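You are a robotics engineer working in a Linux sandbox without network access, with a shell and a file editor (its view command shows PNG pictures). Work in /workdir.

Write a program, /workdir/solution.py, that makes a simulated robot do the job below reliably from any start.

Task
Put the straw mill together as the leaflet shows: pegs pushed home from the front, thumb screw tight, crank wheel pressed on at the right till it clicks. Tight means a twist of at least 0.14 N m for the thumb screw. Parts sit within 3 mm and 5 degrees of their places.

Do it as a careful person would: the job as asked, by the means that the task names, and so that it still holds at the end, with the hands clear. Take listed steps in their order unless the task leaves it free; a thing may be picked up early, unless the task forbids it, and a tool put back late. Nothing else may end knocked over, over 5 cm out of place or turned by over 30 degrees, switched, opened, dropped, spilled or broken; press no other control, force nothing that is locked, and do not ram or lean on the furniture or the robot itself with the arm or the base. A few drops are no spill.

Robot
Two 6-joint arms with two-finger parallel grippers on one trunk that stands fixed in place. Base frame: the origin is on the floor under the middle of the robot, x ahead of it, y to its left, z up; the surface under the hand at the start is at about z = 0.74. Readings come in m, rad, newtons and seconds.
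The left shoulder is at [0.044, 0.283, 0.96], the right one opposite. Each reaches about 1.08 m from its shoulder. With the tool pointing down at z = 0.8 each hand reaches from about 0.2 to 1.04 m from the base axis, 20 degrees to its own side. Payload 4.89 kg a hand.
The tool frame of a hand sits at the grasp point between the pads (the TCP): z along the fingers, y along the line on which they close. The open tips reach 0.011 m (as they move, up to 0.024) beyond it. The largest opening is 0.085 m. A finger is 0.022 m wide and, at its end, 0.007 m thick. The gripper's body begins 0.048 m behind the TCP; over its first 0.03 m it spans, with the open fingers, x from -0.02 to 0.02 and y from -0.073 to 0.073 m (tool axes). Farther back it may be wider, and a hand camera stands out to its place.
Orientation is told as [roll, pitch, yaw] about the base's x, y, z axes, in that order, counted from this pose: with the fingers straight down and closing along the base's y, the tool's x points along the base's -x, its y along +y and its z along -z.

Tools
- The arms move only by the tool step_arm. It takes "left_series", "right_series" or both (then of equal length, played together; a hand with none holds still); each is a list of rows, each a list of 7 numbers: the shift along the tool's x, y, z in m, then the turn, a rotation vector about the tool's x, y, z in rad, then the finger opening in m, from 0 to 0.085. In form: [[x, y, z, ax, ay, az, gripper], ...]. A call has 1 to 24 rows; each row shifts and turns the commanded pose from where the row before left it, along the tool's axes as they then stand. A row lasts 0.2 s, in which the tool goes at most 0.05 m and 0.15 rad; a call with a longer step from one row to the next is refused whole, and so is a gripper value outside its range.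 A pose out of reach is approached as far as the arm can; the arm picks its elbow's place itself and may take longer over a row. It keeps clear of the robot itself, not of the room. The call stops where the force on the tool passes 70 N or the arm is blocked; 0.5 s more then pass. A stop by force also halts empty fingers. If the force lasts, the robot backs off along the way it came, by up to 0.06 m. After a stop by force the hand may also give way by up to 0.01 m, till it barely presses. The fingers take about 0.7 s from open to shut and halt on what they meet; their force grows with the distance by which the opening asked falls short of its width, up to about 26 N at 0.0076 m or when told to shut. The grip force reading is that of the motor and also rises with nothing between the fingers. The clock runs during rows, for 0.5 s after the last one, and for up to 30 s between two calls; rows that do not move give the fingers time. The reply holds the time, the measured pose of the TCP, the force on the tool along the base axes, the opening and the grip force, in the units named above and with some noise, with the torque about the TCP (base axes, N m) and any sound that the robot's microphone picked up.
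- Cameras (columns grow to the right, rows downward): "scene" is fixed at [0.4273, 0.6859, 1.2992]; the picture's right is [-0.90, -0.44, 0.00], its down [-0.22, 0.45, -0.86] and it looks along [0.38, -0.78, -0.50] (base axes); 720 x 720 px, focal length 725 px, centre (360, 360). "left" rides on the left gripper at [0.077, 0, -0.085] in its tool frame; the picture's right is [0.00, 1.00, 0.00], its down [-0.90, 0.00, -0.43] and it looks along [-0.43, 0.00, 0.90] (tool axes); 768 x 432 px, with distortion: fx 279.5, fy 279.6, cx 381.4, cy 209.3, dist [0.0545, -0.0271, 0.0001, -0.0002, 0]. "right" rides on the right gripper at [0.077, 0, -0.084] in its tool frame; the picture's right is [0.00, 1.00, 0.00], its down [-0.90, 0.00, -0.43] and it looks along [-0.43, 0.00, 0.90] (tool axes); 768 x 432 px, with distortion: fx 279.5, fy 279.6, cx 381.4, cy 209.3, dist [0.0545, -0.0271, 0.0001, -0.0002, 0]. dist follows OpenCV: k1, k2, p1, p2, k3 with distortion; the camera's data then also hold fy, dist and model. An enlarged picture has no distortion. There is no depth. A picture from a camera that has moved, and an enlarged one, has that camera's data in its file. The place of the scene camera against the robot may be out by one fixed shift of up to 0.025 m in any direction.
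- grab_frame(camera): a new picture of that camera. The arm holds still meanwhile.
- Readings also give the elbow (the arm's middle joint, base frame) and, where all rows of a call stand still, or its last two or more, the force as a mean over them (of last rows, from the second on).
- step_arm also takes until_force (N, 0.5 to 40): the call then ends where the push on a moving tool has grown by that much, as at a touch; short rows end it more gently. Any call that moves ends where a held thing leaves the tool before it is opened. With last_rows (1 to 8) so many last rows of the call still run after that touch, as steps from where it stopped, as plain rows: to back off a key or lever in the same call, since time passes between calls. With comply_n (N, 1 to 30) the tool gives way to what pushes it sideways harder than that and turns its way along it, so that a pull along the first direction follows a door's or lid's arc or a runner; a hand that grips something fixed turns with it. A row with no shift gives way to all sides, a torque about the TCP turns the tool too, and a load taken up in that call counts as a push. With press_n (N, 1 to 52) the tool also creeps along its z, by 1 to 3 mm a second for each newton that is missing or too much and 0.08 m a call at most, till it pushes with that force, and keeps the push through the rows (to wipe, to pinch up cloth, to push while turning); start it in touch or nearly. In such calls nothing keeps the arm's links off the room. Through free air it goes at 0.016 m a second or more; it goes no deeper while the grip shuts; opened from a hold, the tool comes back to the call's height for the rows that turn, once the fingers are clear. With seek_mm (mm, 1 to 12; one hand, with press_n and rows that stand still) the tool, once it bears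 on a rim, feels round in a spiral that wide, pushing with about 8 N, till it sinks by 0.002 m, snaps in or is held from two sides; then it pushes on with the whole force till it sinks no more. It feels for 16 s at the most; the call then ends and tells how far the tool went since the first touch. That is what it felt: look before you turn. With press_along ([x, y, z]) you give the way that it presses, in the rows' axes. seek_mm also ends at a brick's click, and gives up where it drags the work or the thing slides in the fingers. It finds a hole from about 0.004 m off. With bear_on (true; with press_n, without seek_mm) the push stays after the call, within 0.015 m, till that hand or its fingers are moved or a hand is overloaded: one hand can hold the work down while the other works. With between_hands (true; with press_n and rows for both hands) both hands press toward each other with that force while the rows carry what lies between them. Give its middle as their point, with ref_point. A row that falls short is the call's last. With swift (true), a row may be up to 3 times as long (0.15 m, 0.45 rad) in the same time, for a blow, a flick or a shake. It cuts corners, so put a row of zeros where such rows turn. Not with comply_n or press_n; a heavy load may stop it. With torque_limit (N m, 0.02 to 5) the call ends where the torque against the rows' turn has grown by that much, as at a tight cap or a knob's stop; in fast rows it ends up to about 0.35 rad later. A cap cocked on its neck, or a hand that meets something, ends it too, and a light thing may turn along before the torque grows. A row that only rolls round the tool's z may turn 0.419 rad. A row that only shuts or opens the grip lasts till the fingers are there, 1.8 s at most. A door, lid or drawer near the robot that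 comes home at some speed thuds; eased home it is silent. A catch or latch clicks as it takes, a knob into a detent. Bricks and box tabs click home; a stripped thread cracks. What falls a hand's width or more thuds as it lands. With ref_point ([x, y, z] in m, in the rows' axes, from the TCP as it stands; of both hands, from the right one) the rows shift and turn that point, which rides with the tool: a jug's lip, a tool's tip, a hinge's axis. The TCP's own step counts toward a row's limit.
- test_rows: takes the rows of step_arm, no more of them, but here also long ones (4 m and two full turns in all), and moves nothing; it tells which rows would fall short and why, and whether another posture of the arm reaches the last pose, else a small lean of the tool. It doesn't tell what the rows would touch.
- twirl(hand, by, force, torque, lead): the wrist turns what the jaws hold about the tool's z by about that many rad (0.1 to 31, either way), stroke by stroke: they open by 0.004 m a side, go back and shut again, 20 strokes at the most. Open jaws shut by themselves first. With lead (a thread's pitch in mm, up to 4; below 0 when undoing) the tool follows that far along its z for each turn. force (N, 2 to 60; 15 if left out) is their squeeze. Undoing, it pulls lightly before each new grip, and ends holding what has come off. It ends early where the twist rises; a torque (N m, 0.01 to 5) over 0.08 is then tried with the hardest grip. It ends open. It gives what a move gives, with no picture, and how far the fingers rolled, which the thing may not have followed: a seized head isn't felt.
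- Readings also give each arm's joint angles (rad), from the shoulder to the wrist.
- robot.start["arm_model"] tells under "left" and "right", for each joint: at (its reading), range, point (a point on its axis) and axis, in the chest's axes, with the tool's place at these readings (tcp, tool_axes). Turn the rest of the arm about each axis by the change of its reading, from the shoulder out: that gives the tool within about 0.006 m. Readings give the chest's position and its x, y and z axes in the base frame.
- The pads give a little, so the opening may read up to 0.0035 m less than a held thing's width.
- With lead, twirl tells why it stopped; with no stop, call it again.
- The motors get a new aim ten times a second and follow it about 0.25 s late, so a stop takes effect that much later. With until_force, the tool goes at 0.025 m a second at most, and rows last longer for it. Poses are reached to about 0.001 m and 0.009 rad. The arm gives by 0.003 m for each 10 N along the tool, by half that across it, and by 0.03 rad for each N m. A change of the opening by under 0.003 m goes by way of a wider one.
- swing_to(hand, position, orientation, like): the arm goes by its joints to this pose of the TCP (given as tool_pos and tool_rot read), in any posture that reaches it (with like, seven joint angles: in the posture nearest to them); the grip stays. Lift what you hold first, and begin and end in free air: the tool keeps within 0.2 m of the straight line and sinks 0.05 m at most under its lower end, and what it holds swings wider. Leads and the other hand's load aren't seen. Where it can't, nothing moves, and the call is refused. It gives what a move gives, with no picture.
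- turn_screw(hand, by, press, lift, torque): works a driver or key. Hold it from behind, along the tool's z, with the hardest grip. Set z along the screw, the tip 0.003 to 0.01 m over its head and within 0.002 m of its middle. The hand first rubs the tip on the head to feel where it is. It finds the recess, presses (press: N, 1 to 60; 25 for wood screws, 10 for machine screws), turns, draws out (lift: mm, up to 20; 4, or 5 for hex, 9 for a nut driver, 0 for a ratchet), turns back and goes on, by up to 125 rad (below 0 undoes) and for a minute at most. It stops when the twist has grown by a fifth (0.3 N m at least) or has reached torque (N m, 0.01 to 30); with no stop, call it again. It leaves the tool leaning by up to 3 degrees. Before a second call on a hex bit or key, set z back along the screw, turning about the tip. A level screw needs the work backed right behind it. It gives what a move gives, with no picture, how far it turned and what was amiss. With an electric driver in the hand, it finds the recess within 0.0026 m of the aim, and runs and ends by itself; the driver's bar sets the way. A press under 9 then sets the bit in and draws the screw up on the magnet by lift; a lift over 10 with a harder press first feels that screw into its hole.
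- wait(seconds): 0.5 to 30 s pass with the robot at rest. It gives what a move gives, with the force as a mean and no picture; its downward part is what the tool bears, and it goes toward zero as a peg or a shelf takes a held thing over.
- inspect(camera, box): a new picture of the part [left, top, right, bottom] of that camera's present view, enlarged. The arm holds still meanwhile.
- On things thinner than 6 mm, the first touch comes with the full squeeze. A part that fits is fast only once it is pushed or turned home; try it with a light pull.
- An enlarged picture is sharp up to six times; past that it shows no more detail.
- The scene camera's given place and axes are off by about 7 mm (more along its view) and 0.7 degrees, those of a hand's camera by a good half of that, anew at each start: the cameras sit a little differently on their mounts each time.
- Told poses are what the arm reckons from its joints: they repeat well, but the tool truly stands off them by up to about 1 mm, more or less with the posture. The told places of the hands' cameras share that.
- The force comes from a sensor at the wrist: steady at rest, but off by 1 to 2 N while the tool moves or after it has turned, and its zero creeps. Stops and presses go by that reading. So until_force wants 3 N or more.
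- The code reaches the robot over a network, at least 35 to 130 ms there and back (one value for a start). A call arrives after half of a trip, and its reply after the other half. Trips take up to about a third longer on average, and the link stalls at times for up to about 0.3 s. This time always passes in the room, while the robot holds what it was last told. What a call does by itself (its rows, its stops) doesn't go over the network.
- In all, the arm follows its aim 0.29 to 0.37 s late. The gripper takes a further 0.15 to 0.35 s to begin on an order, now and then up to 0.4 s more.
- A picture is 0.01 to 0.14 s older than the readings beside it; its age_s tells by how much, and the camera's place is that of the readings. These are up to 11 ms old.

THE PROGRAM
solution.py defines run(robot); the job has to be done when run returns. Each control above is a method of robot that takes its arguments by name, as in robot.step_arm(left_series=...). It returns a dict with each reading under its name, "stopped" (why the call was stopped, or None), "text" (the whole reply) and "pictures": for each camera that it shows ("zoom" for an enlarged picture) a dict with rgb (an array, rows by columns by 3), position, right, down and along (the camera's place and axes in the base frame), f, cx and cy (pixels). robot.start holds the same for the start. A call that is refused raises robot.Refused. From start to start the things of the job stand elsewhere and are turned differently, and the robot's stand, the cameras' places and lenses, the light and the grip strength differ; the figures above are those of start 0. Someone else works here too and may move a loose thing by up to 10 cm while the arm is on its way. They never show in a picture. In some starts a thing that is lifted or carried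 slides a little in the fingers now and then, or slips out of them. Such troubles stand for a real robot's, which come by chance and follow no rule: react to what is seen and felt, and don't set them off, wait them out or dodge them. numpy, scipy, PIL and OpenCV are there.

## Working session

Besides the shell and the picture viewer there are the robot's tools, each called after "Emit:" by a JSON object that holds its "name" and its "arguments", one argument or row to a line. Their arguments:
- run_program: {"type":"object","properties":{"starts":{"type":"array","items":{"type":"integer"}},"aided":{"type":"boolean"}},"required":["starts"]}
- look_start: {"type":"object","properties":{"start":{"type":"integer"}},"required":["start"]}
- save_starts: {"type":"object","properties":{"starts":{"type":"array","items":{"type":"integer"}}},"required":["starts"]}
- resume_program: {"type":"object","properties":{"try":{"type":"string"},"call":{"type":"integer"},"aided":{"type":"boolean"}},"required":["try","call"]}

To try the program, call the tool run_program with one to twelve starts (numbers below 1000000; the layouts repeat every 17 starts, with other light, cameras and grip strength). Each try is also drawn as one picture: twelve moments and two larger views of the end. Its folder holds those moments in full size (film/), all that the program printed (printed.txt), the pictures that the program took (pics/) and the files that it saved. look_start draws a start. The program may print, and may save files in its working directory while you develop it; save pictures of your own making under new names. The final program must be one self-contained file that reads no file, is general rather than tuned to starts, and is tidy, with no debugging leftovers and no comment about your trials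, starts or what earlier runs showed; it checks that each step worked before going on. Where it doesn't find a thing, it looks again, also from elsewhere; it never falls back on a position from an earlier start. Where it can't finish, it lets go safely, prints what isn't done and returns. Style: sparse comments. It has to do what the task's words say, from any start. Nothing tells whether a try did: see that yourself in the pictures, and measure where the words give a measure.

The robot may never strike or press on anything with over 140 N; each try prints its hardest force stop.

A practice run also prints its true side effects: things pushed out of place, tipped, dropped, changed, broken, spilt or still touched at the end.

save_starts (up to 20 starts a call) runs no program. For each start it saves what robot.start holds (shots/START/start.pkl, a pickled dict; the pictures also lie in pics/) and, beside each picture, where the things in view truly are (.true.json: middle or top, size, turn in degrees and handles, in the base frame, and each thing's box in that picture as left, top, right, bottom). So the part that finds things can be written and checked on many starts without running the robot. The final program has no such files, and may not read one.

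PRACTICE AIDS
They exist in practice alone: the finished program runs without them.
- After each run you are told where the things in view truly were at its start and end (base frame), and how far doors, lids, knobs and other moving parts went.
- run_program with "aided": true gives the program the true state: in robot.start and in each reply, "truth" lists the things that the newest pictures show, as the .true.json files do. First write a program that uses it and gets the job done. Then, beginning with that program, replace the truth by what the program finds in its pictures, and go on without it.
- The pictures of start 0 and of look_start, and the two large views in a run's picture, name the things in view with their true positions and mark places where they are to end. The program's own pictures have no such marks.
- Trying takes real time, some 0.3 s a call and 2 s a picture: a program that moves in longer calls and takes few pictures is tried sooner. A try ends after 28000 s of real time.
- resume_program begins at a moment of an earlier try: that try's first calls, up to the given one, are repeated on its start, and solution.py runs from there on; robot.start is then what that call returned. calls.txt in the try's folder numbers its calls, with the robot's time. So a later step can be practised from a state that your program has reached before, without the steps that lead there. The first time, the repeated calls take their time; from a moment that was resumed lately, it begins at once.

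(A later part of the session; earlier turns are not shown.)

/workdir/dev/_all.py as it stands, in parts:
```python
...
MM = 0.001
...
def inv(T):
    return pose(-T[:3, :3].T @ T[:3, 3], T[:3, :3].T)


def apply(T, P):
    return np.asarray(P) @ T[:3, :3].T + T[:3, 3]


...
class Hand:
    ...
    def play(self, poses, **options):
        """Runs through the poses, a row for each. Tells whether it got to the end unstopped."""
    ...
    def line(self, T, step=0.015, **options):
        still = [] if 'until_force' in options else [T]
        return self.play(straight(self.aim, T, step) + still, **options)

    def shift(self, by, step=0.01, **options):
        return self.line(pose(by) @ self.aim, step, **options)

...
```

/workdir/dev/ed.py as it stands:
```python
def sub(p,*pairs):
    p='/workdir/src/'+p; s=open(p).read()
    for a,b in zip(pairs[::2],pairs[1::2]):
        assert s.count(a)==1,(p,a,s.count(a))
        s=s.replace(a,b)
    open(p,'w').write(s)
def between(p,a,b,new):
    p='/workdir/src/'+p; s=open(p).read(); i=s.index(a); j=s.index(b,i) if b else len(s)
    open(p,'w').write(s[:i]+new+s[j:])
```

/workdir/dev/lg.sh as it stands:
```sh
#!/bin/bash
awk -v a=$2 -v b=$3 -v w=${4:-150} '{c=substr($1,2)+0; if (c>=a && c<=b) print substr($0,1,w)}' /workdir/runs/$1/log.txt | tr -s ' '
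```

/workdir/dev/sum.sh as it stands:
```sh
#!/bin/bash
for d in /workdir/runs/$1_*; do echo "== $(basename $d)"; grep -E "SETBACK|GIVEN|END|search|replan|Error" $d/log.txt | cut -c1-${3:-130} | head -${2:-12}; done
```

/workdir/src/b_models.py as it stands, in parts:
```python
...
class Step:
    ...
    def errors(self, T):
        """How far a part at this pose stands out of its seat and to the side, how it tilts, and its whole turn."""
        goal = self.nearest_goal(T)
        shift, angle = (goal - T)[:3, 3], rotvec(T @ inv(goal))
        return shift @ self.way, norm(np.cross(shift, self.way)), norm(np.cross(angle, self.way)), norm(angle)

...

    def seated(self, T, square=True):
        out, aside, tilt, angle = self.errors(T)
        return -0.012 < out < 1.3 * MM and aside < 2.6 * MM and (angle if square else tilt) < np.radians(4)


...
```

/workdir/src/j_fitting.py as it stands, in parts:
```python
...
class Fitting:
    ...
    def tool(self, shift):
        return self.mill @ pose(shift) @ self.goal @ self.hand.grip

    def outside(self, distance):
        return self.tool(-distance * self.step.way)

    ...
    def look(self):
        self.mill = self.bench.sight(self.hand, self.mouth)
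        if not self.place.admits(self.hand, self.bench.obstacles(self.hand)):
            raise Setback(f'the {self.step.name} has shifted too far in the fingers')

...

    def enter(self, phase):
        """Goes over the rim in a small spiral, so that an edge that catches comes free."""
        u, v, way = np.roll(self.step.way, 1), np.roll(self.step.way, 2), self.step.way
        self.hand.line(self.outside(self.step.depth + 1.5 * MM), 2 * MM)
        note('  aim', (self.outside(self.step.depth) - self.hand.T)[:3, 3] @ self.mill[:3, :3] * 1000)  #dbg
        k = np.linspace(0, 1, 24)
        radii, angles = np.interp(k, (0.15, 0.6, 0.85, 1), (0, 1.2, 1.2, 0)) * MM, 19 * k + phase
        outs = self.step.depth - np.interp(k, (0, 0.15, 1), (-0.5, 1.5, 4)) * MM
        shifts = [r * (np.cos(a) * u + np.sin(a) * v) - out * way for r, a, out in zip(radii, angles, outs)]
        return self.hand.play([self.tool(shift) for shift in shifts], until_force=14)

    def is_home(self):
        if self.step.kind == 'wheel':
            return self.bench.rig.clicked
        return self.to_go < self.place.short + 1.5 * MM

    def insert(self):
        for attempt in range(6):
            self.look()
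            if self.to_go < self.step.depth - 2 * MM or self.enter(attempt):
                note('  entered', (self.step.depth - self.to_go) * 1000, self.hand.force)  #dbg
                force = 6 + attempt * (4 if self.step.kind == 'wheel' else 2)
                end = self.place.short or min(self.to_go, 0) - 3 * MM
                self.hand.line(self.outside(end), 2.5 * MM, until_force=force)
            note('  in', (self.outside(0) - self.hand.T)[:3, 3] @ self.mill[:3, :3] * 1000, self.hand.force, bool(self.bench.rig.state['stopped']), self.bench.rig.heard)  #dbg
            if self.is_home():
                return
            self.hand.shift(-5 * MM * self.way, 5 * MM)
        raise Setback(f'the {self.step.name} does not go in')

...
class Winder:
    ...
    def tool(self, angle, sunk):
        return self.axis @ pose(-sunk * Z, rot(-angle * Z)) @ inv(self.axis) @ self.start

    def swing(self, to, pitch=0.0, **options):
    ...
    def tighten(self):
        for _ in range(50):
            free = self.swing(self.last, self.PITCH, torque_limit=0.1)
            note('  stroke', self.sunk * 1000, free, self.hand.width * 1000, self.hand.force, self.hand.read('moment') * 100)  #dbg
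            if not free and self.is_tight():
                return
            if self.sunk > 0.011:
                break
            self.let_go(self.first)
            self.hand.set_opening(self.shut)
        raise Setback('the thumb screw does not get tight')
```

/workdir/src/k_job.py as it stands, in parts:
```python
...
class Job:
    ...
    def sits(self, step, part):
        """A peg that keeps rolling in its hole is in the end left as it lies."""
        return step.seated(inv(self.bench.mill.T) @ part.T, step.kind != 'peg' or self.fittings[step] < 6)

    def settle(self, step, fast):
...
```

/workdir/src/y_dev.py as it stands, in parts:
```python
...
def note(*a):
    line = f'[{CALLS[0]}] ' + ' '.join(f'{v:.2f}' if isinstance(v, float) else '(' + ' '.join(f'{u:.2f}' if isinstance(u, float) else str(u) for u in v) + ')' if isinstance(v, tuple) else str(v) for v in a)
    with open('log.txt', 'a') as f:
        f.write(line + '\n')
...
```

Emit:
{"name": "run_program", "arguments": {
  "starts": [19,21,23,26,28,14,33]
}}

```text
start 19: the program ran to its end; ended at 1404 s after 634 calls; force stops 0; side effects: none; picture: runs/020_start19/film.png
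truly, at the start (base frame, m): long pale roller middle [0.824, 0.19, 0.765], turned 78.0 degrees; short dark roller middle [0.904, 0.175, 0.765], turned 68.0 degrees; brass saddle middle [0.69, 0.048, 0.753], turned 2.0 degrees; beech bridge middle [0.681, -0.484, 0.749], turned 179.0 degrees; locking peg middle [0.879, -0.239, 0.749], turned 84.0 degrees; straw guide middle [0.713, 0.222, 0.75], turned -73.0 degrees; locking peg middle [0.697, -0.301, 0.749], turned -63.0 degrees; straw guide middle [0.854, 0.34, 0.75], turned -15.0 degrees; thumb screw middle [0.804, -0.36, 0.766], turned -150.0 degrees; crank wheel middle [0.718, -0.41, 0.76], turned -75.0 degrees
truly, at the end (base frame, m): long pale roller middle [0.84, -0.088, 0.792], turned 0.0 degrees; short dark roller middle [0.84, -0.079, 0.832], turned 0.0 degrees; brass saddle middle [0.84, -0.08, 0.85], turned -90.0 degrees; beech bridge middle [0.84, -0.08, 0.878], turned 90.0 degrees; locking peg middle [0.83, -0.136, 0.878], turned -90.0 degrees; straw guide middle [0.896, -0.08, 0.804], turned -90.0 degrees; locking peg middle [0.83, -0.025, 0.878], turned -90.0 degrees; straw guide middle [0.784, -0.08, 0.804], turned 90.0 degrees; thumb screw middle [0.84, -0.08, 0.886], turned 107.0 degrees; crank wheel middle [0.84, -0.168, 0.792], turned 1.0 degrees
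dark roller: no way was found to bring the dark roller to its place
dark roller: no way was found to bring the dark roller to its place

start 21: the program ran to its end; ended at 529 s after 246 calls; force stops 0; side effects: none; picture: runs/020_start21/film.png
truly, at the start (base frame, m): long pale roller middle [0.935, 0.153, 0.765], turned 62.0 degrees; short dark roller middle [1.006, 0.117, 0.765], turned 52.0 degrees; brass saddle middle [0.798, 0.093, 0.753], turned -36.0 degrees; beech bridge middle [0.721, -0.126, 0.749], turned 123.0 degrees; locking peg middle [0.772, -0.238, 0.749], turned -75.0 degrees; straw guide middle [0.773, 0.236, 0.75], turned 25.0 degrees; locking peg middle [0.945, -0.223, 0.749], turned -88.0 degrees; straw guide middle [0.878, 0.329, 0.75], turned -2.0 degrees; thumb screw middle [0.883, -0.425, 0.766], turned -165.0 degrees; crank wheel middle [0.791, -0.463, 0.76], turned -41.0 degrees
truly, at the end (base frame, m): long pale roller middle [0.889, -0.09, 0.792], turned 0.0 degrees; short dark roller middle [0.89, -0.08, 0.832], turned 0.0 degrees; brass saddle middle [0.808, 0.107, 0.749], turned -91.0 degrees; beech bridge middle [0.721, -0.126, 0.749], turned 123.0 degrees; locking peg middle [0.772, -0.238, 0.749], turned -75.0 degrees; straw guide middle [0.773, 0.236, 0.75], turned 25.0 degrees; locking peg middle [0.945, -0.223, 0.749], turned -88.0 degrees; straw guide middle [0.878, 0.329, 0.75], turned -2.0 degrees; thumb screw middle [0.883, -0.425, 0.766], turned -165.0 degrees; crank wheel middle [0.791, -0.463, 0.76], turned -41.0 degrees
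saddle: the saddle slipped out of the fingers
saddle: no way was found to bring the saddle to its place
saddle: no way was found to bring the saddle to its place
saddle: no way was found to bring the saddle to its place
saddle: no way was found to bring the saddle to its place
saddle: no way was found to bring the saddle to its place
saddle: no way was found to bring the saddle to its place
saddle: no way was found to bring the saddle to its place
saddle: no way was found to bring the saddle to its place
the saddle could not be put in

start 23: the program ran to its end; ended at 1012 s after 477 calls; force stops 0; side effects: none; picture: runs/020_start23/film.png
truly, at the start (base frame, m): long pale roller middle [0.836, 0.151, 0.765], turned 79.0 degrees; short dark roller middle [0.916, 0.137, 0.765], turned 69.0 degrees; brass saddle middle [0.727, -0.028, 0.753], turned 105.0 degrees; beech bridge middle [1.06, -0.437, 0.749], turned -122.0 degrees; locking peg middle [0.726, -0.215, 0.749], turned 79.0 degrees; straw guide middle [1.05, 0.108, 0.75], turned -74.0 degrees; locking peg middle [0.749, -0.341, 0.749], turned -106.0 degrees; straw guide middle [0.71, 0.176, 0.75], turned 25.0 degrees; thumb screw middle [0.894, -0.409, 0.766], turned -176.0 degrees; crank wheel middle [0.769, -0.435, 0.76], turned -20.0 degrees
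truly, at the end (base frame, m): long pale roller middle [0.89, -0.138, 0.792], turned -180.0 degrees; short dark roller middle [0.891, -0.13, 0.832], turned 0.0 degrees; brass saddle middle [0.89, -0.13, 0.85], turned -90.0 degrees; beech bridge middle [0.89, -0.131, 0.878], turned -90.0 degrees; locking peg middle [0.88, -0.186, 0.878], turned -90.0 degrees; straw guide middle [0.834, -0.13, 0.804], turned -91.0 degrees; locking peg middle [0.88, -0.076, 0.878], turned -90.0 degrees; straw guide middle [0.946, -0.131, 0.804], turned -90.0 degrees; thumb screw middle [0.89, -0.131, 0.886], turned 106.0 degrees; crank wheel middle [0.89, -0.218, 0.792], turned 0.0 degrees
bridge: the bridge does not go in

start 26: the program ran to its end; ended at 855 s after 386 calls; force stops 0; side effects: none; picture: runs/020_start26/film.png
truly, at the start (base frame, m): long pale roller middle [0.526, 0.131, 0.765], turned -171.0 degrees; short dark roller middle [0.511, 0.21, 0.765], turned 180.0 degrees; brass saddle middle [0.667, 0.291, 0.753], turned -179.0 degrees; beech bridge middle [0.927, 0.274, 0.749], turned -19.0 degrees; locking peg middle [0.857, 0.173, 0.749], turned -16.0 degrees; straw guide middle [0.615, 0.018, 0.75], turned -146.0 degrees; locking peg middle [0.789, 0.017, 0.749], turned 176.0 degrees; straw guide middle [0.492, 0.035, 0.75], turned 107.0 degrees; thumb screw middle [0.966, 0.19, 0.762], turned -88.0 degrees; crank wheel middle [0.924, 0.019, 0.76], turned 36.0 degrees; roller rest middle [0.514, 0.17, 0.745], turned 4.0 degrees; straw mill leaflet middle [0.858, 0.498, 0.873], turned -6.0 degrees
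truly, at the end (base frame, m): long pale roller middle [0.738, 0.19, 0.792], turned -90.0 degrees; short dark roller middle [0.729, 0.189, 0.832], turned 90.0 degrees; brass saddle middle [0.729, 0.19, 0.85], turned 180.0 degrees; beech bridge middle [0.73, 0.19, 0.878], turned 0.0 degrees; locking peg middle [0.785, 0.18, 0.878], turned 1.0 degrees; straw guide middle [0.73, 0.246, 0.804], turned -180.0 degrees; locking peg middle [0.675, 0.18, 0.878], turned 0.0 degrees; straw guide middle [0.73, 0.134, 0.804], turned 180.0 degrees; thumb screw middle [0.73, 0.19, 0.886], turned -66.0 degrees; crank wheel middle [0.818, 0.19, 0.792], turned 90.0 degrees; roller rest middle [0.514, 0.17, 0.745], turned 4.0 degrees; straw mill leaflet middle [0.858, 0.498, 0.873], turned -6.0 degrees

start 28: the program ran to its end; ended at 931 s after 415 calls; force stops 0; side effects: none; picture: runs/020_start28/film.png
truly, at the start (base frame, m): long pale roller middle [0.814, 0.238, 0.765], turned 97.0 degrees; short dark roller middle [0.893, 0.249, 0.765], turned 87.0 degrees; brass saddle middle [0.913, 0.076, 0.753], turned 167.0 degrees; beech bridge middle [0.934, -0.394, 0.749], turned -154.0 degrees; locking peg middle [0.891, -0.15, 0.749], turned -95.0 degrees; straw guide middle [0.706, 0.066, 0.75], turned -114.0 degrees; locking peg middle [0.746, -0.2, 0.749], turned -93.0 degrees; straw guide middle [0.871, 0.379, 0.75], turned -11.0 degrees; thumb screw middle [0.899, -0.265, 0.766], turned -179.0 degrees; crank wheel middle [0.763, -0.292, 0.76], turned -99.0 degrees; screw block middle [0.899, -0.265, 0.752], turned -89.0 degrees
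truly, at the end (base frame, m): long pale roller middle [0.89, -0.038, 0.792], turned 0.0 degrees; short dark roller middle [0.889, -0.029, 0.832], turned 0.0 degrees; brass saddle middle [0.89, -0.03, 0.85], turned 90.0 degrees; beech bridge middle [0.89, -0.03, 0.878], turned -90.0 degrees; locking peg middle [0.88, -0.085, 0.878], turned -91.0 degrees; straw guide middle [0.946, -0.031, 0.804], turned 90.0 degrees; locking peg middle [0.88, 0.025, 0.878], turned -90.0 degrees; straw guide middle [0.834, -0.03, 0.804], turned 90.0 degrees; thumb screw middle [0.89, -0.03, 0.886], turned 124.0 degrees; crank wheel middle [0.89, -0.118, 0.792], turned 5.0 degrees

start 14: the program ran to its end; ended at 1045 s after 469 calls; force stops 0; side effects: none; picture: runs/020_start14/film.png
truly, at the start (base frame, m): long pale roller middle [0.78, 0.25, 0.765], turned 73.0 degrees; short dark roller middle [0.858, 0.229, 0.765], turned 64.0 degrees; brass saddle middle [0.683, 0.086, 0.753], turned 1.0 degrees; beech bridge middle [0.681, -0.426, 0.749], turned -162.0 degrees; locking peg middle [0.828, -0.18, 0.749], turned -120.0 degrees; straw guide middle [0.658, 0.203, 0.75], turned 162.0 degrees; locking peg middle [0.825, -0.25, 0.749], turned -108.0 degrees; straw guide middle [0.683, 0.386, 0.75], turned -22.0 degrees; thumb screw middle [0.72, -0.213, 0.766], turned -155.0 degrees; crank wheel middle [0.833, -0.35, 0.76], turned -113.0 degrees; screw block middle [0.72, -0.213, 0.752], turned -65.0 degrees
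truly, at the end (base frame, m): long pale roller middle [0.84, -0.038, 0.792], turned 0.0 degrees; short dark roller middle [0.841, -0.029, 0.832], turned 0.0 degrees; brass saddle middle [0.84, -0.03, 0.85], turned -90.0 degrees; beech bridge middle [0.84, -0.031, 0.878], turned -90.0 degrees; locking peg middle [0.83, -0.085, 0.878], turned -90.0 degrees; straw guide middle [0.896, -0.03, 0.804], turned 90.0 degrees; locking peg middle [0.83, 0.025, 0.878], turned -90.0 degrees; straw guide middle [0.784, -0.03, 0.804], turned 90.0 degrees; thumb screw middle [0.84, -0.031, 0.886], turned -38.0 degrees; crank wheel middle [0.84, -0.118, 0.792], turned -180.0 degrees
dark roller: no way was found to bring the dark roller to its place
dark roller: no way was found to bring the dark roller to its place

start 33: the program ran to its end; ended at 1255 s after 572 calls; force stops 0; side effects: none; picture: runs/020_start33/film.png
truly, at the start (base frame, m): long pale roller middle [0.836, 0.153, 0.765], turned 123.0 degrees; short dark roller middle [0.902, 0.198, 0.765], turned 114.0 degrees; brass saddle middle [0.72, 0.287, 0.753], turned 83.0 degrees; beech bridge middle [0.96, -0.264, 0.749], turned 98.0 degrees; locking peg middle [0.714, -0.094, 0.749], turned 65.0 degrees; straw guide middle [1.004, 0.335, 0.75], turned 108.0 degrees; locking peg middle [0.763, -0.177, 0.749], turned -97.0 degrees; straw guide middle [0.87, 0.327, 0.75], turned 82.0 degrees; thumb screw middle [0.863, -0.356, 0.766], turned -172.0 degrees; crank wheel middle [0.778, -0.358, 0.76], turned 101.0 degrees
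truly, at the end (base frame, m): long pale roller middle [0.89, -0.038, 0.792], turned 0.0 degrees; short dark roller middle [0.891, -0.03, 0.832], turned 0.0 degrees; brass saddle middle [0.89, -0.03, 0.85], turned 90.0 degrees; beech bridge middle [0.89, -0.03, 0.878], turned 90.0 degrees; locking peg middle [0.88, -0.085, 0.878], turned -90.0 degrees; straw guide middle [0.834, -0.031, 0.804], turned 90.0 degrees; locking peg middle [0.88, 0.025, 0.878], turned -90.0 degrees; straw guide middle [0.946, -0.031, 0.804], turned -90.0 degrees; thumb screw middle [0.89, -0.03, 0.886], turned -51.0 degrees; crank wheel middle [0.89, -0.118, 0.792], turned 1.0 degrees
dark roller: no way was found to bring the dark roller to its place
dark roller: no way was found to bring the dark roller to its place
```

```bash
cd /workdir; dev/sum.sh 020 14 110; for d in runs/020_*; do echo $d; grep -E "twist|stroke .*False" $d/log.txt | awk '{printf "%s%s ", ($2=="twist"?"t":"S"), $3}'; echo; done
```

```text
== 020_start14
[163] replan left peg right 0.58 0.00
[380] SETBACK no way was found to bring the dark roller to its place
[398] search 0 []
[398] replan left peg right 0.58 0.00
[431] SETBACK no way was found to bring the dark roller to its place
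[449] search 0 []
[469] END ['dark roller'] 133.81
== 020_start19
[192] replan right peg right 0.58 0.00
[545] SETBACK no way was found to bring the dark roller to its place
[563] search 0 []
[563] replan right peg right 0.58 0.00
[596] SETBACK no way was found to bring the dark roller to its place
[614] search 0 []
[634] END ['dark roller'] 138.21
== 020_start21
[102] SETBACK the saddle slipped out of the fingers
[119] search 0 []
[119] SETBACK no way was found to bring the saddle to its place
[137] search 0 []
[137] SETBACK no way was found to bring the saddle to its place
[155] search 0 []
[155] SETBACK no way was found to bring the saddle to its place
[173] search 0 []
[173] SETBACK no way was found to bring the saddle to its place
[191] search 0 []
[191] SETBACK no way was found to bring the saddle to its place
[209] search 0 []
[209] SETBACK no way was found to bring the saddle to its place
[227] search 0 []
== 020_start23
[154] SETBACK the bridge does not go in
[177] search 0 []
[443] replan right peg right 0.58 0.00
[477] END [] 94.53
== 020_start26
[175] replan right peg left 0.58 0.00
[386] END [] 92.33
== 020_start28
[367] replan left peg left 0.76 0.00
[381] replan right peg right 0.58 0.00
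[415] END [] 89.09
== 020_start33
[469] SETBACK no way was found to bring the dark roller to its place
[487] search 0 []
[487] replan left peg right 0.83 0.00
[502] replan right peg right 0.58 0.00
[534] SETBACK no way was found to bring the dark roller to its place
[552] search 0 []
[572] END ['dark roller'] 142.66
runs/020_start14
S7.43 t0.24 t0.26 
runs/020_start19
S0.22 t0.04 S0.53 t0.03 S0.89 t0.04 S1.22 t0.02 S1.55 t0.03 S1.85 t0.03 S2.21 t0.02 S2.54 t0.02 S2.84 t0.02 S3.15 t0.04 S3.51 t0.05 S3.76 t0.02 S4.07 t0.03 S4.37 t0.03 S4.68 t0.03 S4.98 t0.03 S5.31 t0.01 S5.64 t0.03 S5.95 t0.02 S6.25 t0.04 S6.41 t0.24 t0.38 
runs/020_start21

runs/020_start23
S7.48 t0.59 t0.60 
runs/020_start26
S7.47 t0.35 t0.33 
runs/020_start28
S7.42 t0.25 t0.66 
runs/020_start33
S0.20 t0.04 S0.58 t0.01 S1.01 t-0.02 S1.38 t0.04 S1.66 t0.03 S2.04 t0.04 S2.44 t-0.00 S2.77 t0.01 S3.17 t0.05 S3.54 t0.00 S3.90 t0.05 S4.27 t0.06 S4.63 t0.01 S4.98 t0.06 S5.40 t0.04 S5.78 t0.01 S6.18 t0.01 S6.64 t0.10 t0.24 t0.41 
```

```bash
cd /workdir && grep -h "examine dark" runs/020_start{14,19,33,28}/log.txt; dev/lg.sh 020_start23 110 200 170 | grep -v refit
```

```text
[92]   examine dark roller 0.97 325 [-0.3  0.3 91.4] [5.8 0.1 0.4]
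[380]   examine dark roller 0.88 657 [-1.1  0.8 92.7] [ 0.   0.1 -0.3]
[431]   examine dark roller 0.90 669 [-1.1  0.8 92.7] [0.  0.5 0. ]
[468]   examine dark roller 0.89 668 [-1.   0.8 92.7] [0.  0.2 0.2]
[92]   examine dark roller 0.98 295 [-0.1  0.7 91.4] [ 3.  0. -0.]
[545]   examine dark roller 0.91 699 [-1.1  0.  92.8] [ 0.   0.7 -0.4]
[596]   examine dark roller 0.91 709 [-1.1  0.  92.7] [0.  0.5 0.1]
[633]   examine dark roller 0.92 702 [-1.2  0.1 92.7] [0.  0.6 0.1]
[89]   examine dark roller 0.96 302 [ 0.  -0.3 91.4] [0.  0.  0.1]
[469]   examine dark roller 0.91 678 [-0.7  0.7 92.6] [-0.1  0.6  0. ]
[534]   examine dark roller 0.90 683 [-0.6  0.6 92.6] [-0.   0.6 -0. ]
[571]   examine dark roller 0.91 682 [-0.6  0.7 92.6] [ 0.   0.7 -0.1]
[89]   examine dark roller 0.98 277 [-0.4 -0.3 91.4] [3.1 0.  0. ]
[367]   examine dark roller 0.92 723 [-1.  -0.4 91.6] [ 0.   0.2 -0.1]
[414]   examine dark roller 0.92 717 [-1.1 -0.4 91.6] [-0.  0. -0.]
[110] entered 4.17 [ 0.2 -0.4 -1.9]
[111] in [ 0. -0.1 -0.4] [-0.1 0.5 -1.3] True 
[115] examine saddle 0.98 327 [-0.7 0.2 97.5] [ 1.3 -0. 0.1]
[115] plan bridge right 4.77 seat 0.00 [-21.6 0. 27.6] 32.00 0.00
[121] closed 32.00 44.00 [-0.5 0.2 -0.5] [ 0.9 0.5 -0. ]
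[123] sight bridge (0.99 167) [ 0.1 0. -0.5] [0.4 0.7 1.2]
[126] sight bridge (0.93 163) (0.99 313) [ 0.1 0.6 -0.1] [-2.2 -1. -1.9] mill (0.95 403) (0.98 420) [0.3 0.3 0.2]
[129] sight bridge (0.93 163) (0.99 321) [-0.1 0.1 0.1] [-1.7 1. -0.2] mill (0.97 409) (0.98 419) [0.5 0.3 0.1]
[130] aim [-0.6 -0.3 -1.6]
[131] entered 1.70 [ 0.6 -0.6 5. ]
[132] in [ -1.3 -0.5 -14.7] [0.1 0.2 1.6] True 
[135] sight bridge (0.98 201) (0.99 303) [ 0.2 -0.2 0.4] [ 8.5 -135.7 3.7] mill (0.98 351) (0.98 426) [0.4 0.2 0.3]
[135] entered 5.34 [ 0.4 -0.1 -0.2]
[136] in [ -0.8 -0.6 -13.3] [-0.5 0.5 -0.4] True 
[139] sight bridge (0.99 221) (0.97 289) [ 0.1 -0.3 0.6] [ 1. -106.5 1.6] mill (0.97 383) (0.98 427) [0.8 0.4 0.4]
[139] entered 6.28 [-0.3 -0.1 -0.6]
[140] in [ -1.1 -0.6 -11.8] [-1. -0.5 3.1] True 
[143] sight bridge (1.00 217) (0.97 289) [0.5 0.2 0.7] [ -1.2 -124.3 3.1] mill (0.96 429) (0.98 426) [0.4 0.4 0.3]
[143] entered 8.53 [-0.9 -0.8 -0.3]
[144] in [ -2.5 -0.8 -11.5] [-0.3 -1. 0.5] True 
[147] sight bridge (1.00 225) (0.98 295) [-0. -0. 0.1] [ -2.4 -70.7 0.1] mill (0.97 446) (0.98 427) [0.6 0.4 0.6]
[147] entered 7.25 [-0.5 -0.9 0.8]
[148] in [ -1.8 -0.5 -11.3] [0.2 0. 2.1] True 
[151] sight bridge (1.00 222) (0.97 300) [0.7 0.2 0.7] [ -3.3 -131.8 1.4] mill (0.96 488) (0.98 424) [0.5 0.5 0.3]
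[151] entered 7.90 [-0.1 -0.4 -0.9]
[152] in [ -2.4 -0.4 -11.7] [-0.1 -1.3 3. ] True 
[154] SETBACK the bridge does not go in
[157] down [-0. -0. 8.3] [-0.2 -0.4 0.4]
[177] search 0 []
[177] plan bridge right 0.74 seat 0.00 [-6.9 0. 28. ] 32.00 0.00
[184] closed 32.00 43.80 [-0.8 -0.5 0.8] [ 0.2 -0.1 0.5]
[186] sight bridge (0.99 248) [-0.3 -0.9 -0.3] [1.2 3.9 1.2]
[189] sight bridge (1.00 238) (0.98 317) [0.2 0.6 0. ] [-1.4 -2. -2. ] mill (0.93 603) (0.98 422) [0.7 0.5 0.5]
[192] sight bridge (1.00 238) (0.98 316) [ 0.2 0.3 -0.2] [-0.4 0.8 0.4] mill (0.97 480) (0.98 424) [0.6 0.4 0.4]
[193] aim [-0.5 0.1 -1.6]
[194] entered 4.14 [-0.6 0. -0.9]
[195] in [-0.5 -0.5 -0.3] [ 0.5 -0.3 0.8] True 
[199] examine bridge 0.99 470 [ 0.2 0.2 129.3] [-0.2 -0.1 -0.1]
[199] plan left peg right 0.48 seat 0.00 [ -0. -17. 17.7] 18.00 0.00
```

```bash
cd /workdir/dev && python - <<'E'
from ed import *
between('j_fitting.py',"    def enter(self, phase):","    def is_home",'''    def outs(self):
        """How far each corner of the held part stands out of its seat."""
        corners = self.hand.load.shape.corners
        return (apply(self.mill @ self.goal, corners) - apply(self.hand.T @ inv(self.hand.grip), corners)) @ self.way

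    def enter(self, attempt):
        """Goes over the rim in a small spiral, so that an edge that catches comes free."""
        u, v, way = np.roll(self.step.way, 1), np.roll(self.step.way, 2), self.step.way
        if self.outs().min() < self.step.depth:
            self.hand.shift((self.outs().min() - self.step.depth - 3 * MM) * self.way, 5 * MM)
            self.hand.line(self.tool(self.step.entry), 5 * MM)
            self.look()
        self.hand.line(self.outside(self.step.depth + 1.5 * MM), 2 * MM)
        note('  aim', (self.outside(self.step.depth) - self.hand.T)[:3, 3] @ self.mill[:3, :3] * 1000)  #dbg
        k, first, widest = np.linspace(0, 1, 24), 0.2 * attempt, 1.2 + 0.15 * attempt
        radii, angles = np.interp(k, (0.15, 0.6, 0.85, 1), (first, widest, widest, 0)) * MM, 19 * k + 2.4 * attempt
        outs = self.step.depth - np.interp(k, (0, 0.15, 1), (-0.5, 1.5, 4)) * MM
        shifts = [r * (np.cos(a) * u + np.sin(a) * v) - out * way for r, a, out in zip(radii, angles, outs)]
        return self.hand.play([self.tool(shift) for shift in shifts], until_force=14)

''')
sub('j_fitting.py',"if self.to_go < self.step.depth - 2 * MM or self.enter(attempt):","if self.outs().max() < self.step.depth - 2 * MM or self.enter(attempt):",
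"""        for _ in range(50):
            free = self.swing(self.last, self.PITCH, torque_limit=0.1)
""","""        limit = 0.1
        for _ in range(50):
            free = self.swing(self.last, self.PITCH, torque_limit=limit)
""","""            if self.sunk > 0.011:
                break
""","""            if self.sunk > 0.011:
                break
            limit = limit if free else min(limit + 0.03, 0.25)
""")
sub('b_models.py',"""    def seated(self, T, square=True):
        out, aside, tilt, angle = self.errors(T)
        return -0.012 < out < 1.3 * MM and aside < 2.6 * MM and (angle if square else tilt) < np.radians(4)
""","""    def seated(self, T, proud, square):
        out, aside, tilt, angle = self.errors(T)
        return -0.012 < out < proud and aside < 2.6 * MM and (angle if square else tilt) < np.radians(4)
""")
sub('k_job.py',"""        return step.seated(inv(self.bench.mill.T) @ part.T, step.kind != 'peg' or self.fittings[step] < 6)
""","""        proud = 2.6 * MM if step in self.bench.mounted and step.kind != 'peg' else 1.3 * MM
        return step.seated(inv(self.bench.mill.T) @ part.T, proud, step.kind != 'peg' or self.fittings[step] < 6)
""")
E
cd ..; ls runs/020_start21/ | head -50 | tr '\n' ' '; dev/lg.sh 020_start21 95 120; cat dev/pic.py; grep -h "slipped\|not where\|not seen" runs/0{18,19,20}_*/log.txt | sort | uniq | head -30
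```

```text
calls.txt ck045.pkl ck068.pkl ck092.pkl ck102.pkl ck119.pkl ck137.pkl ck155.pkl ck173.pkl ck191.pkl ck209.pkl ck227.pkl ck245.pkl film film.png log.txt o049h.jpg o054h.jpg o057h.jpg o057s.jpg o060h.jpg o060s.jpg o068h.jpg o068s.jpg o072h.jpg o077h.jpg o081h.jpg o081s.jpg o084h.jpg o084s.jpg o092h.jpg o092s.jpg o096h.jpg o101h.jpg pics printed.txt replies.txt solution.py survey.pkl [96] refit saddle (0.98 198) [-0.1 -0.9 -0.8 -1.5 -1.7 -0.3]
[99] closed 12.00 33.50 [ 0.8 -0.2 0.1] [-0.1 -0.3 -1. ]
[101] sight saddle (0.99 124) [-0. -0.5 0.2] [-0.4 -3.6 1.5]
[102] SETBACK the saddle slipped out of the fingers
[119] refit wheel (0.98 487) [-0.7 0.3 -0.3 -3.2 -4.2 2.7]
[119] refit peg (0.99 919) [ 0.2 -0. -0.5 3.4 -12.2 -0.7]
[119] refit bridge (0.95 1392) [-0.3 0. -1.7 -0.2 0.1 -1.3]
[119] refit guide (0.98 1034) [-0.9 -0.1 0.4 5.3 2.1 -1.6]
[119] refit guide (0.96 1046) [-0.2 0.4 -1.9 -2.4 9.8 -0.8]
[119] refit peg (0.99 620) [ -0. 0.1 -0.6 4.4 -12.3 -5.1]
[119] refit screw (0.92 467) [-0.7 0.5 -0.4 -2.5 -2.6 11.1]
[119] found saddle 0.94 [806.7 108.9 748.8]
[119] search 0 []
[119] SETBACK no way was found to bring the saddle to its place
"""pic.py folder cols width call...: the program's pictures by call number"""
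import sys,pickle,cv2,numpy as np,re
f,cols,w=sys.argv[1],int(sys.argv[2]),int(sys.argv[3])
pics=pickle.load(open(f'/workdir/runs/{f}/survey.pkl','rb'))[1]
calls=[int(m) for m in re.findall(r'^\[(\d+)\] inspect',open(f'/workdir/runs/{f}/replies.txt').read(),re.M)]
ims=[]
for n in map(int,sys.argv[4:]):
    i=pics[calls.index(n)][1]['rgb'][:,:,::-1]; i=cv2.resize(i,(w,int(i.shape[0]*w/i.shape[1])),interpolation=cv2.INTER_AREA); cv2.putText(i,str(n),(3,14),0,.5,(0,255,255),1); ims.append(i)
while len(ims)%cols: ims.append(ims[-1]*0)
rows=[]
for k in range(0,len(ims),cols):
    h=max(i.shape[0] for i in ims[k:k+cols]); rows.append(np.hstack([cv2.copyMakeBorder(i,0,h-i.shape[0],0,0,0) for i in ims[k:k+cols]]))
cv2.imwrite('/workdir/views/a.png',np.vstack(rows))
[102] SETBACK the saddle slipped out of the fingers
[148] SETBACK the bridge slipped out of the fingers
[269] SETBACK the guide slipped out of the fingers
[288] SETBACK the screw slipped out of the fingers
[319] SETBACK the guide slipped out of the fingers
[344] SETBACK the guide slipped out of the fingers
[345] SETBACK the peg slipped out of the fingers
[374] SETBACK the peg slipped out of the fingers
[431] SETBACK the guide is not where it was
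[498] SETBACK the peg slipped out of the fingers
[504] SETBACK the guide is not where it was
[542] SETBACK the peg slipped out of the fingers
[551] SETBACK the guide is not where it was
[762] SETBACK the peg is not where it was
[900] SETBACK the peg is not where it was
```

```bash
cd /workdir && python -c "
import json
t=json.load(open('shots/0/pics/000_scene.true.json'))
print(t.keys())
for x in t['things'][:4]: print(x)
"; cd dev; python pic.py 020_start21 2 700 104 106 108 110 2>&1 | tail -1; grep -E "^\[(10[2-9]|11[0-9])\]" ../runs/020_start21/replies.txt | cut -c1-60 | tr '\n' ';'
```

```text
dict_keys(['time_s', 'things'])
{'name': 'long pale roller', 'centre': [0.915, 0.178, 0.765], 'size': [0.04, 0.04, 0.147], 'yaw': 81.0, 'tilt': 90, 'foot_top_z': [0.745, 0.785], 'box': [112, 415, 220, 485]}
{'name': 'short dark roller', 'centre': [0.995, 0.167, 0.765], 'size': [0.04, 0.04, 0.128], 'yaw': 71.0, 'tilt': 90, 'foot_top_z': [0.745, 0.785], 'box': [72, 395, 167, 456]}
{'name': 'brass saddle', 'centre': [0.795, 0.348, 0.753], 'size': [0.126, 0.022, 0.026], 'yaw': 6.0, 'tilt': 0, 'foot_top_z': [0.74, 0.765], 'box': [96, 561, 223, 624]}
{'name': 'beech bridge', 'centre': [0.97, -0.178, 0.749], 'size': [0.136, 0.032, 0.018], 'yaw': -105.0, 'tilt': 0, 'foot_top_z': [0.74, 0.758], 'box': [248, 303, 308, 346]}
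[102] step_arm {'right_series': 20};[103] step_arm {'right_series': 16};[104] inspect {'camera': 'right', 'box': [99, 0, 668, 319]};[105] step_arm {'right_series': 7};[106] inspect {'camera': 'right', 'box': [99, 0, 668, 319]};[107] step_arm {'right_series': 8};[108] inspect {'camera': 'right', 'box': [99, 0, 668, 319]};[109] step_arm {'right_series': 9};[110] inspect {'camera': 'right', 'box': [99, 0, 668, 319]};[111] step_arm {'right_series': 14};[112] step_arm {'left_series': 14};[113] inspect {'camera': 'left', 'box': [99, 0, 668, 319]};[114] step_arm {'left_series': 7};[115] inspect {'camera': 'left', 'box': [99, 0, 668, 319]};[116] step_arm {'left_series': 8};[117] inspect {'camera': 'left', 'box': [99, 0, 668, 319]};[118] step_arm {'left_series': 8};[119] inspect {'camera': 'left', 'box': [99, 0, 668, 319]};
```

```bash
cd /workdir/dev; python pic.py 020_start21 2 640 108 110 117 119
```

```text
(no output)
```

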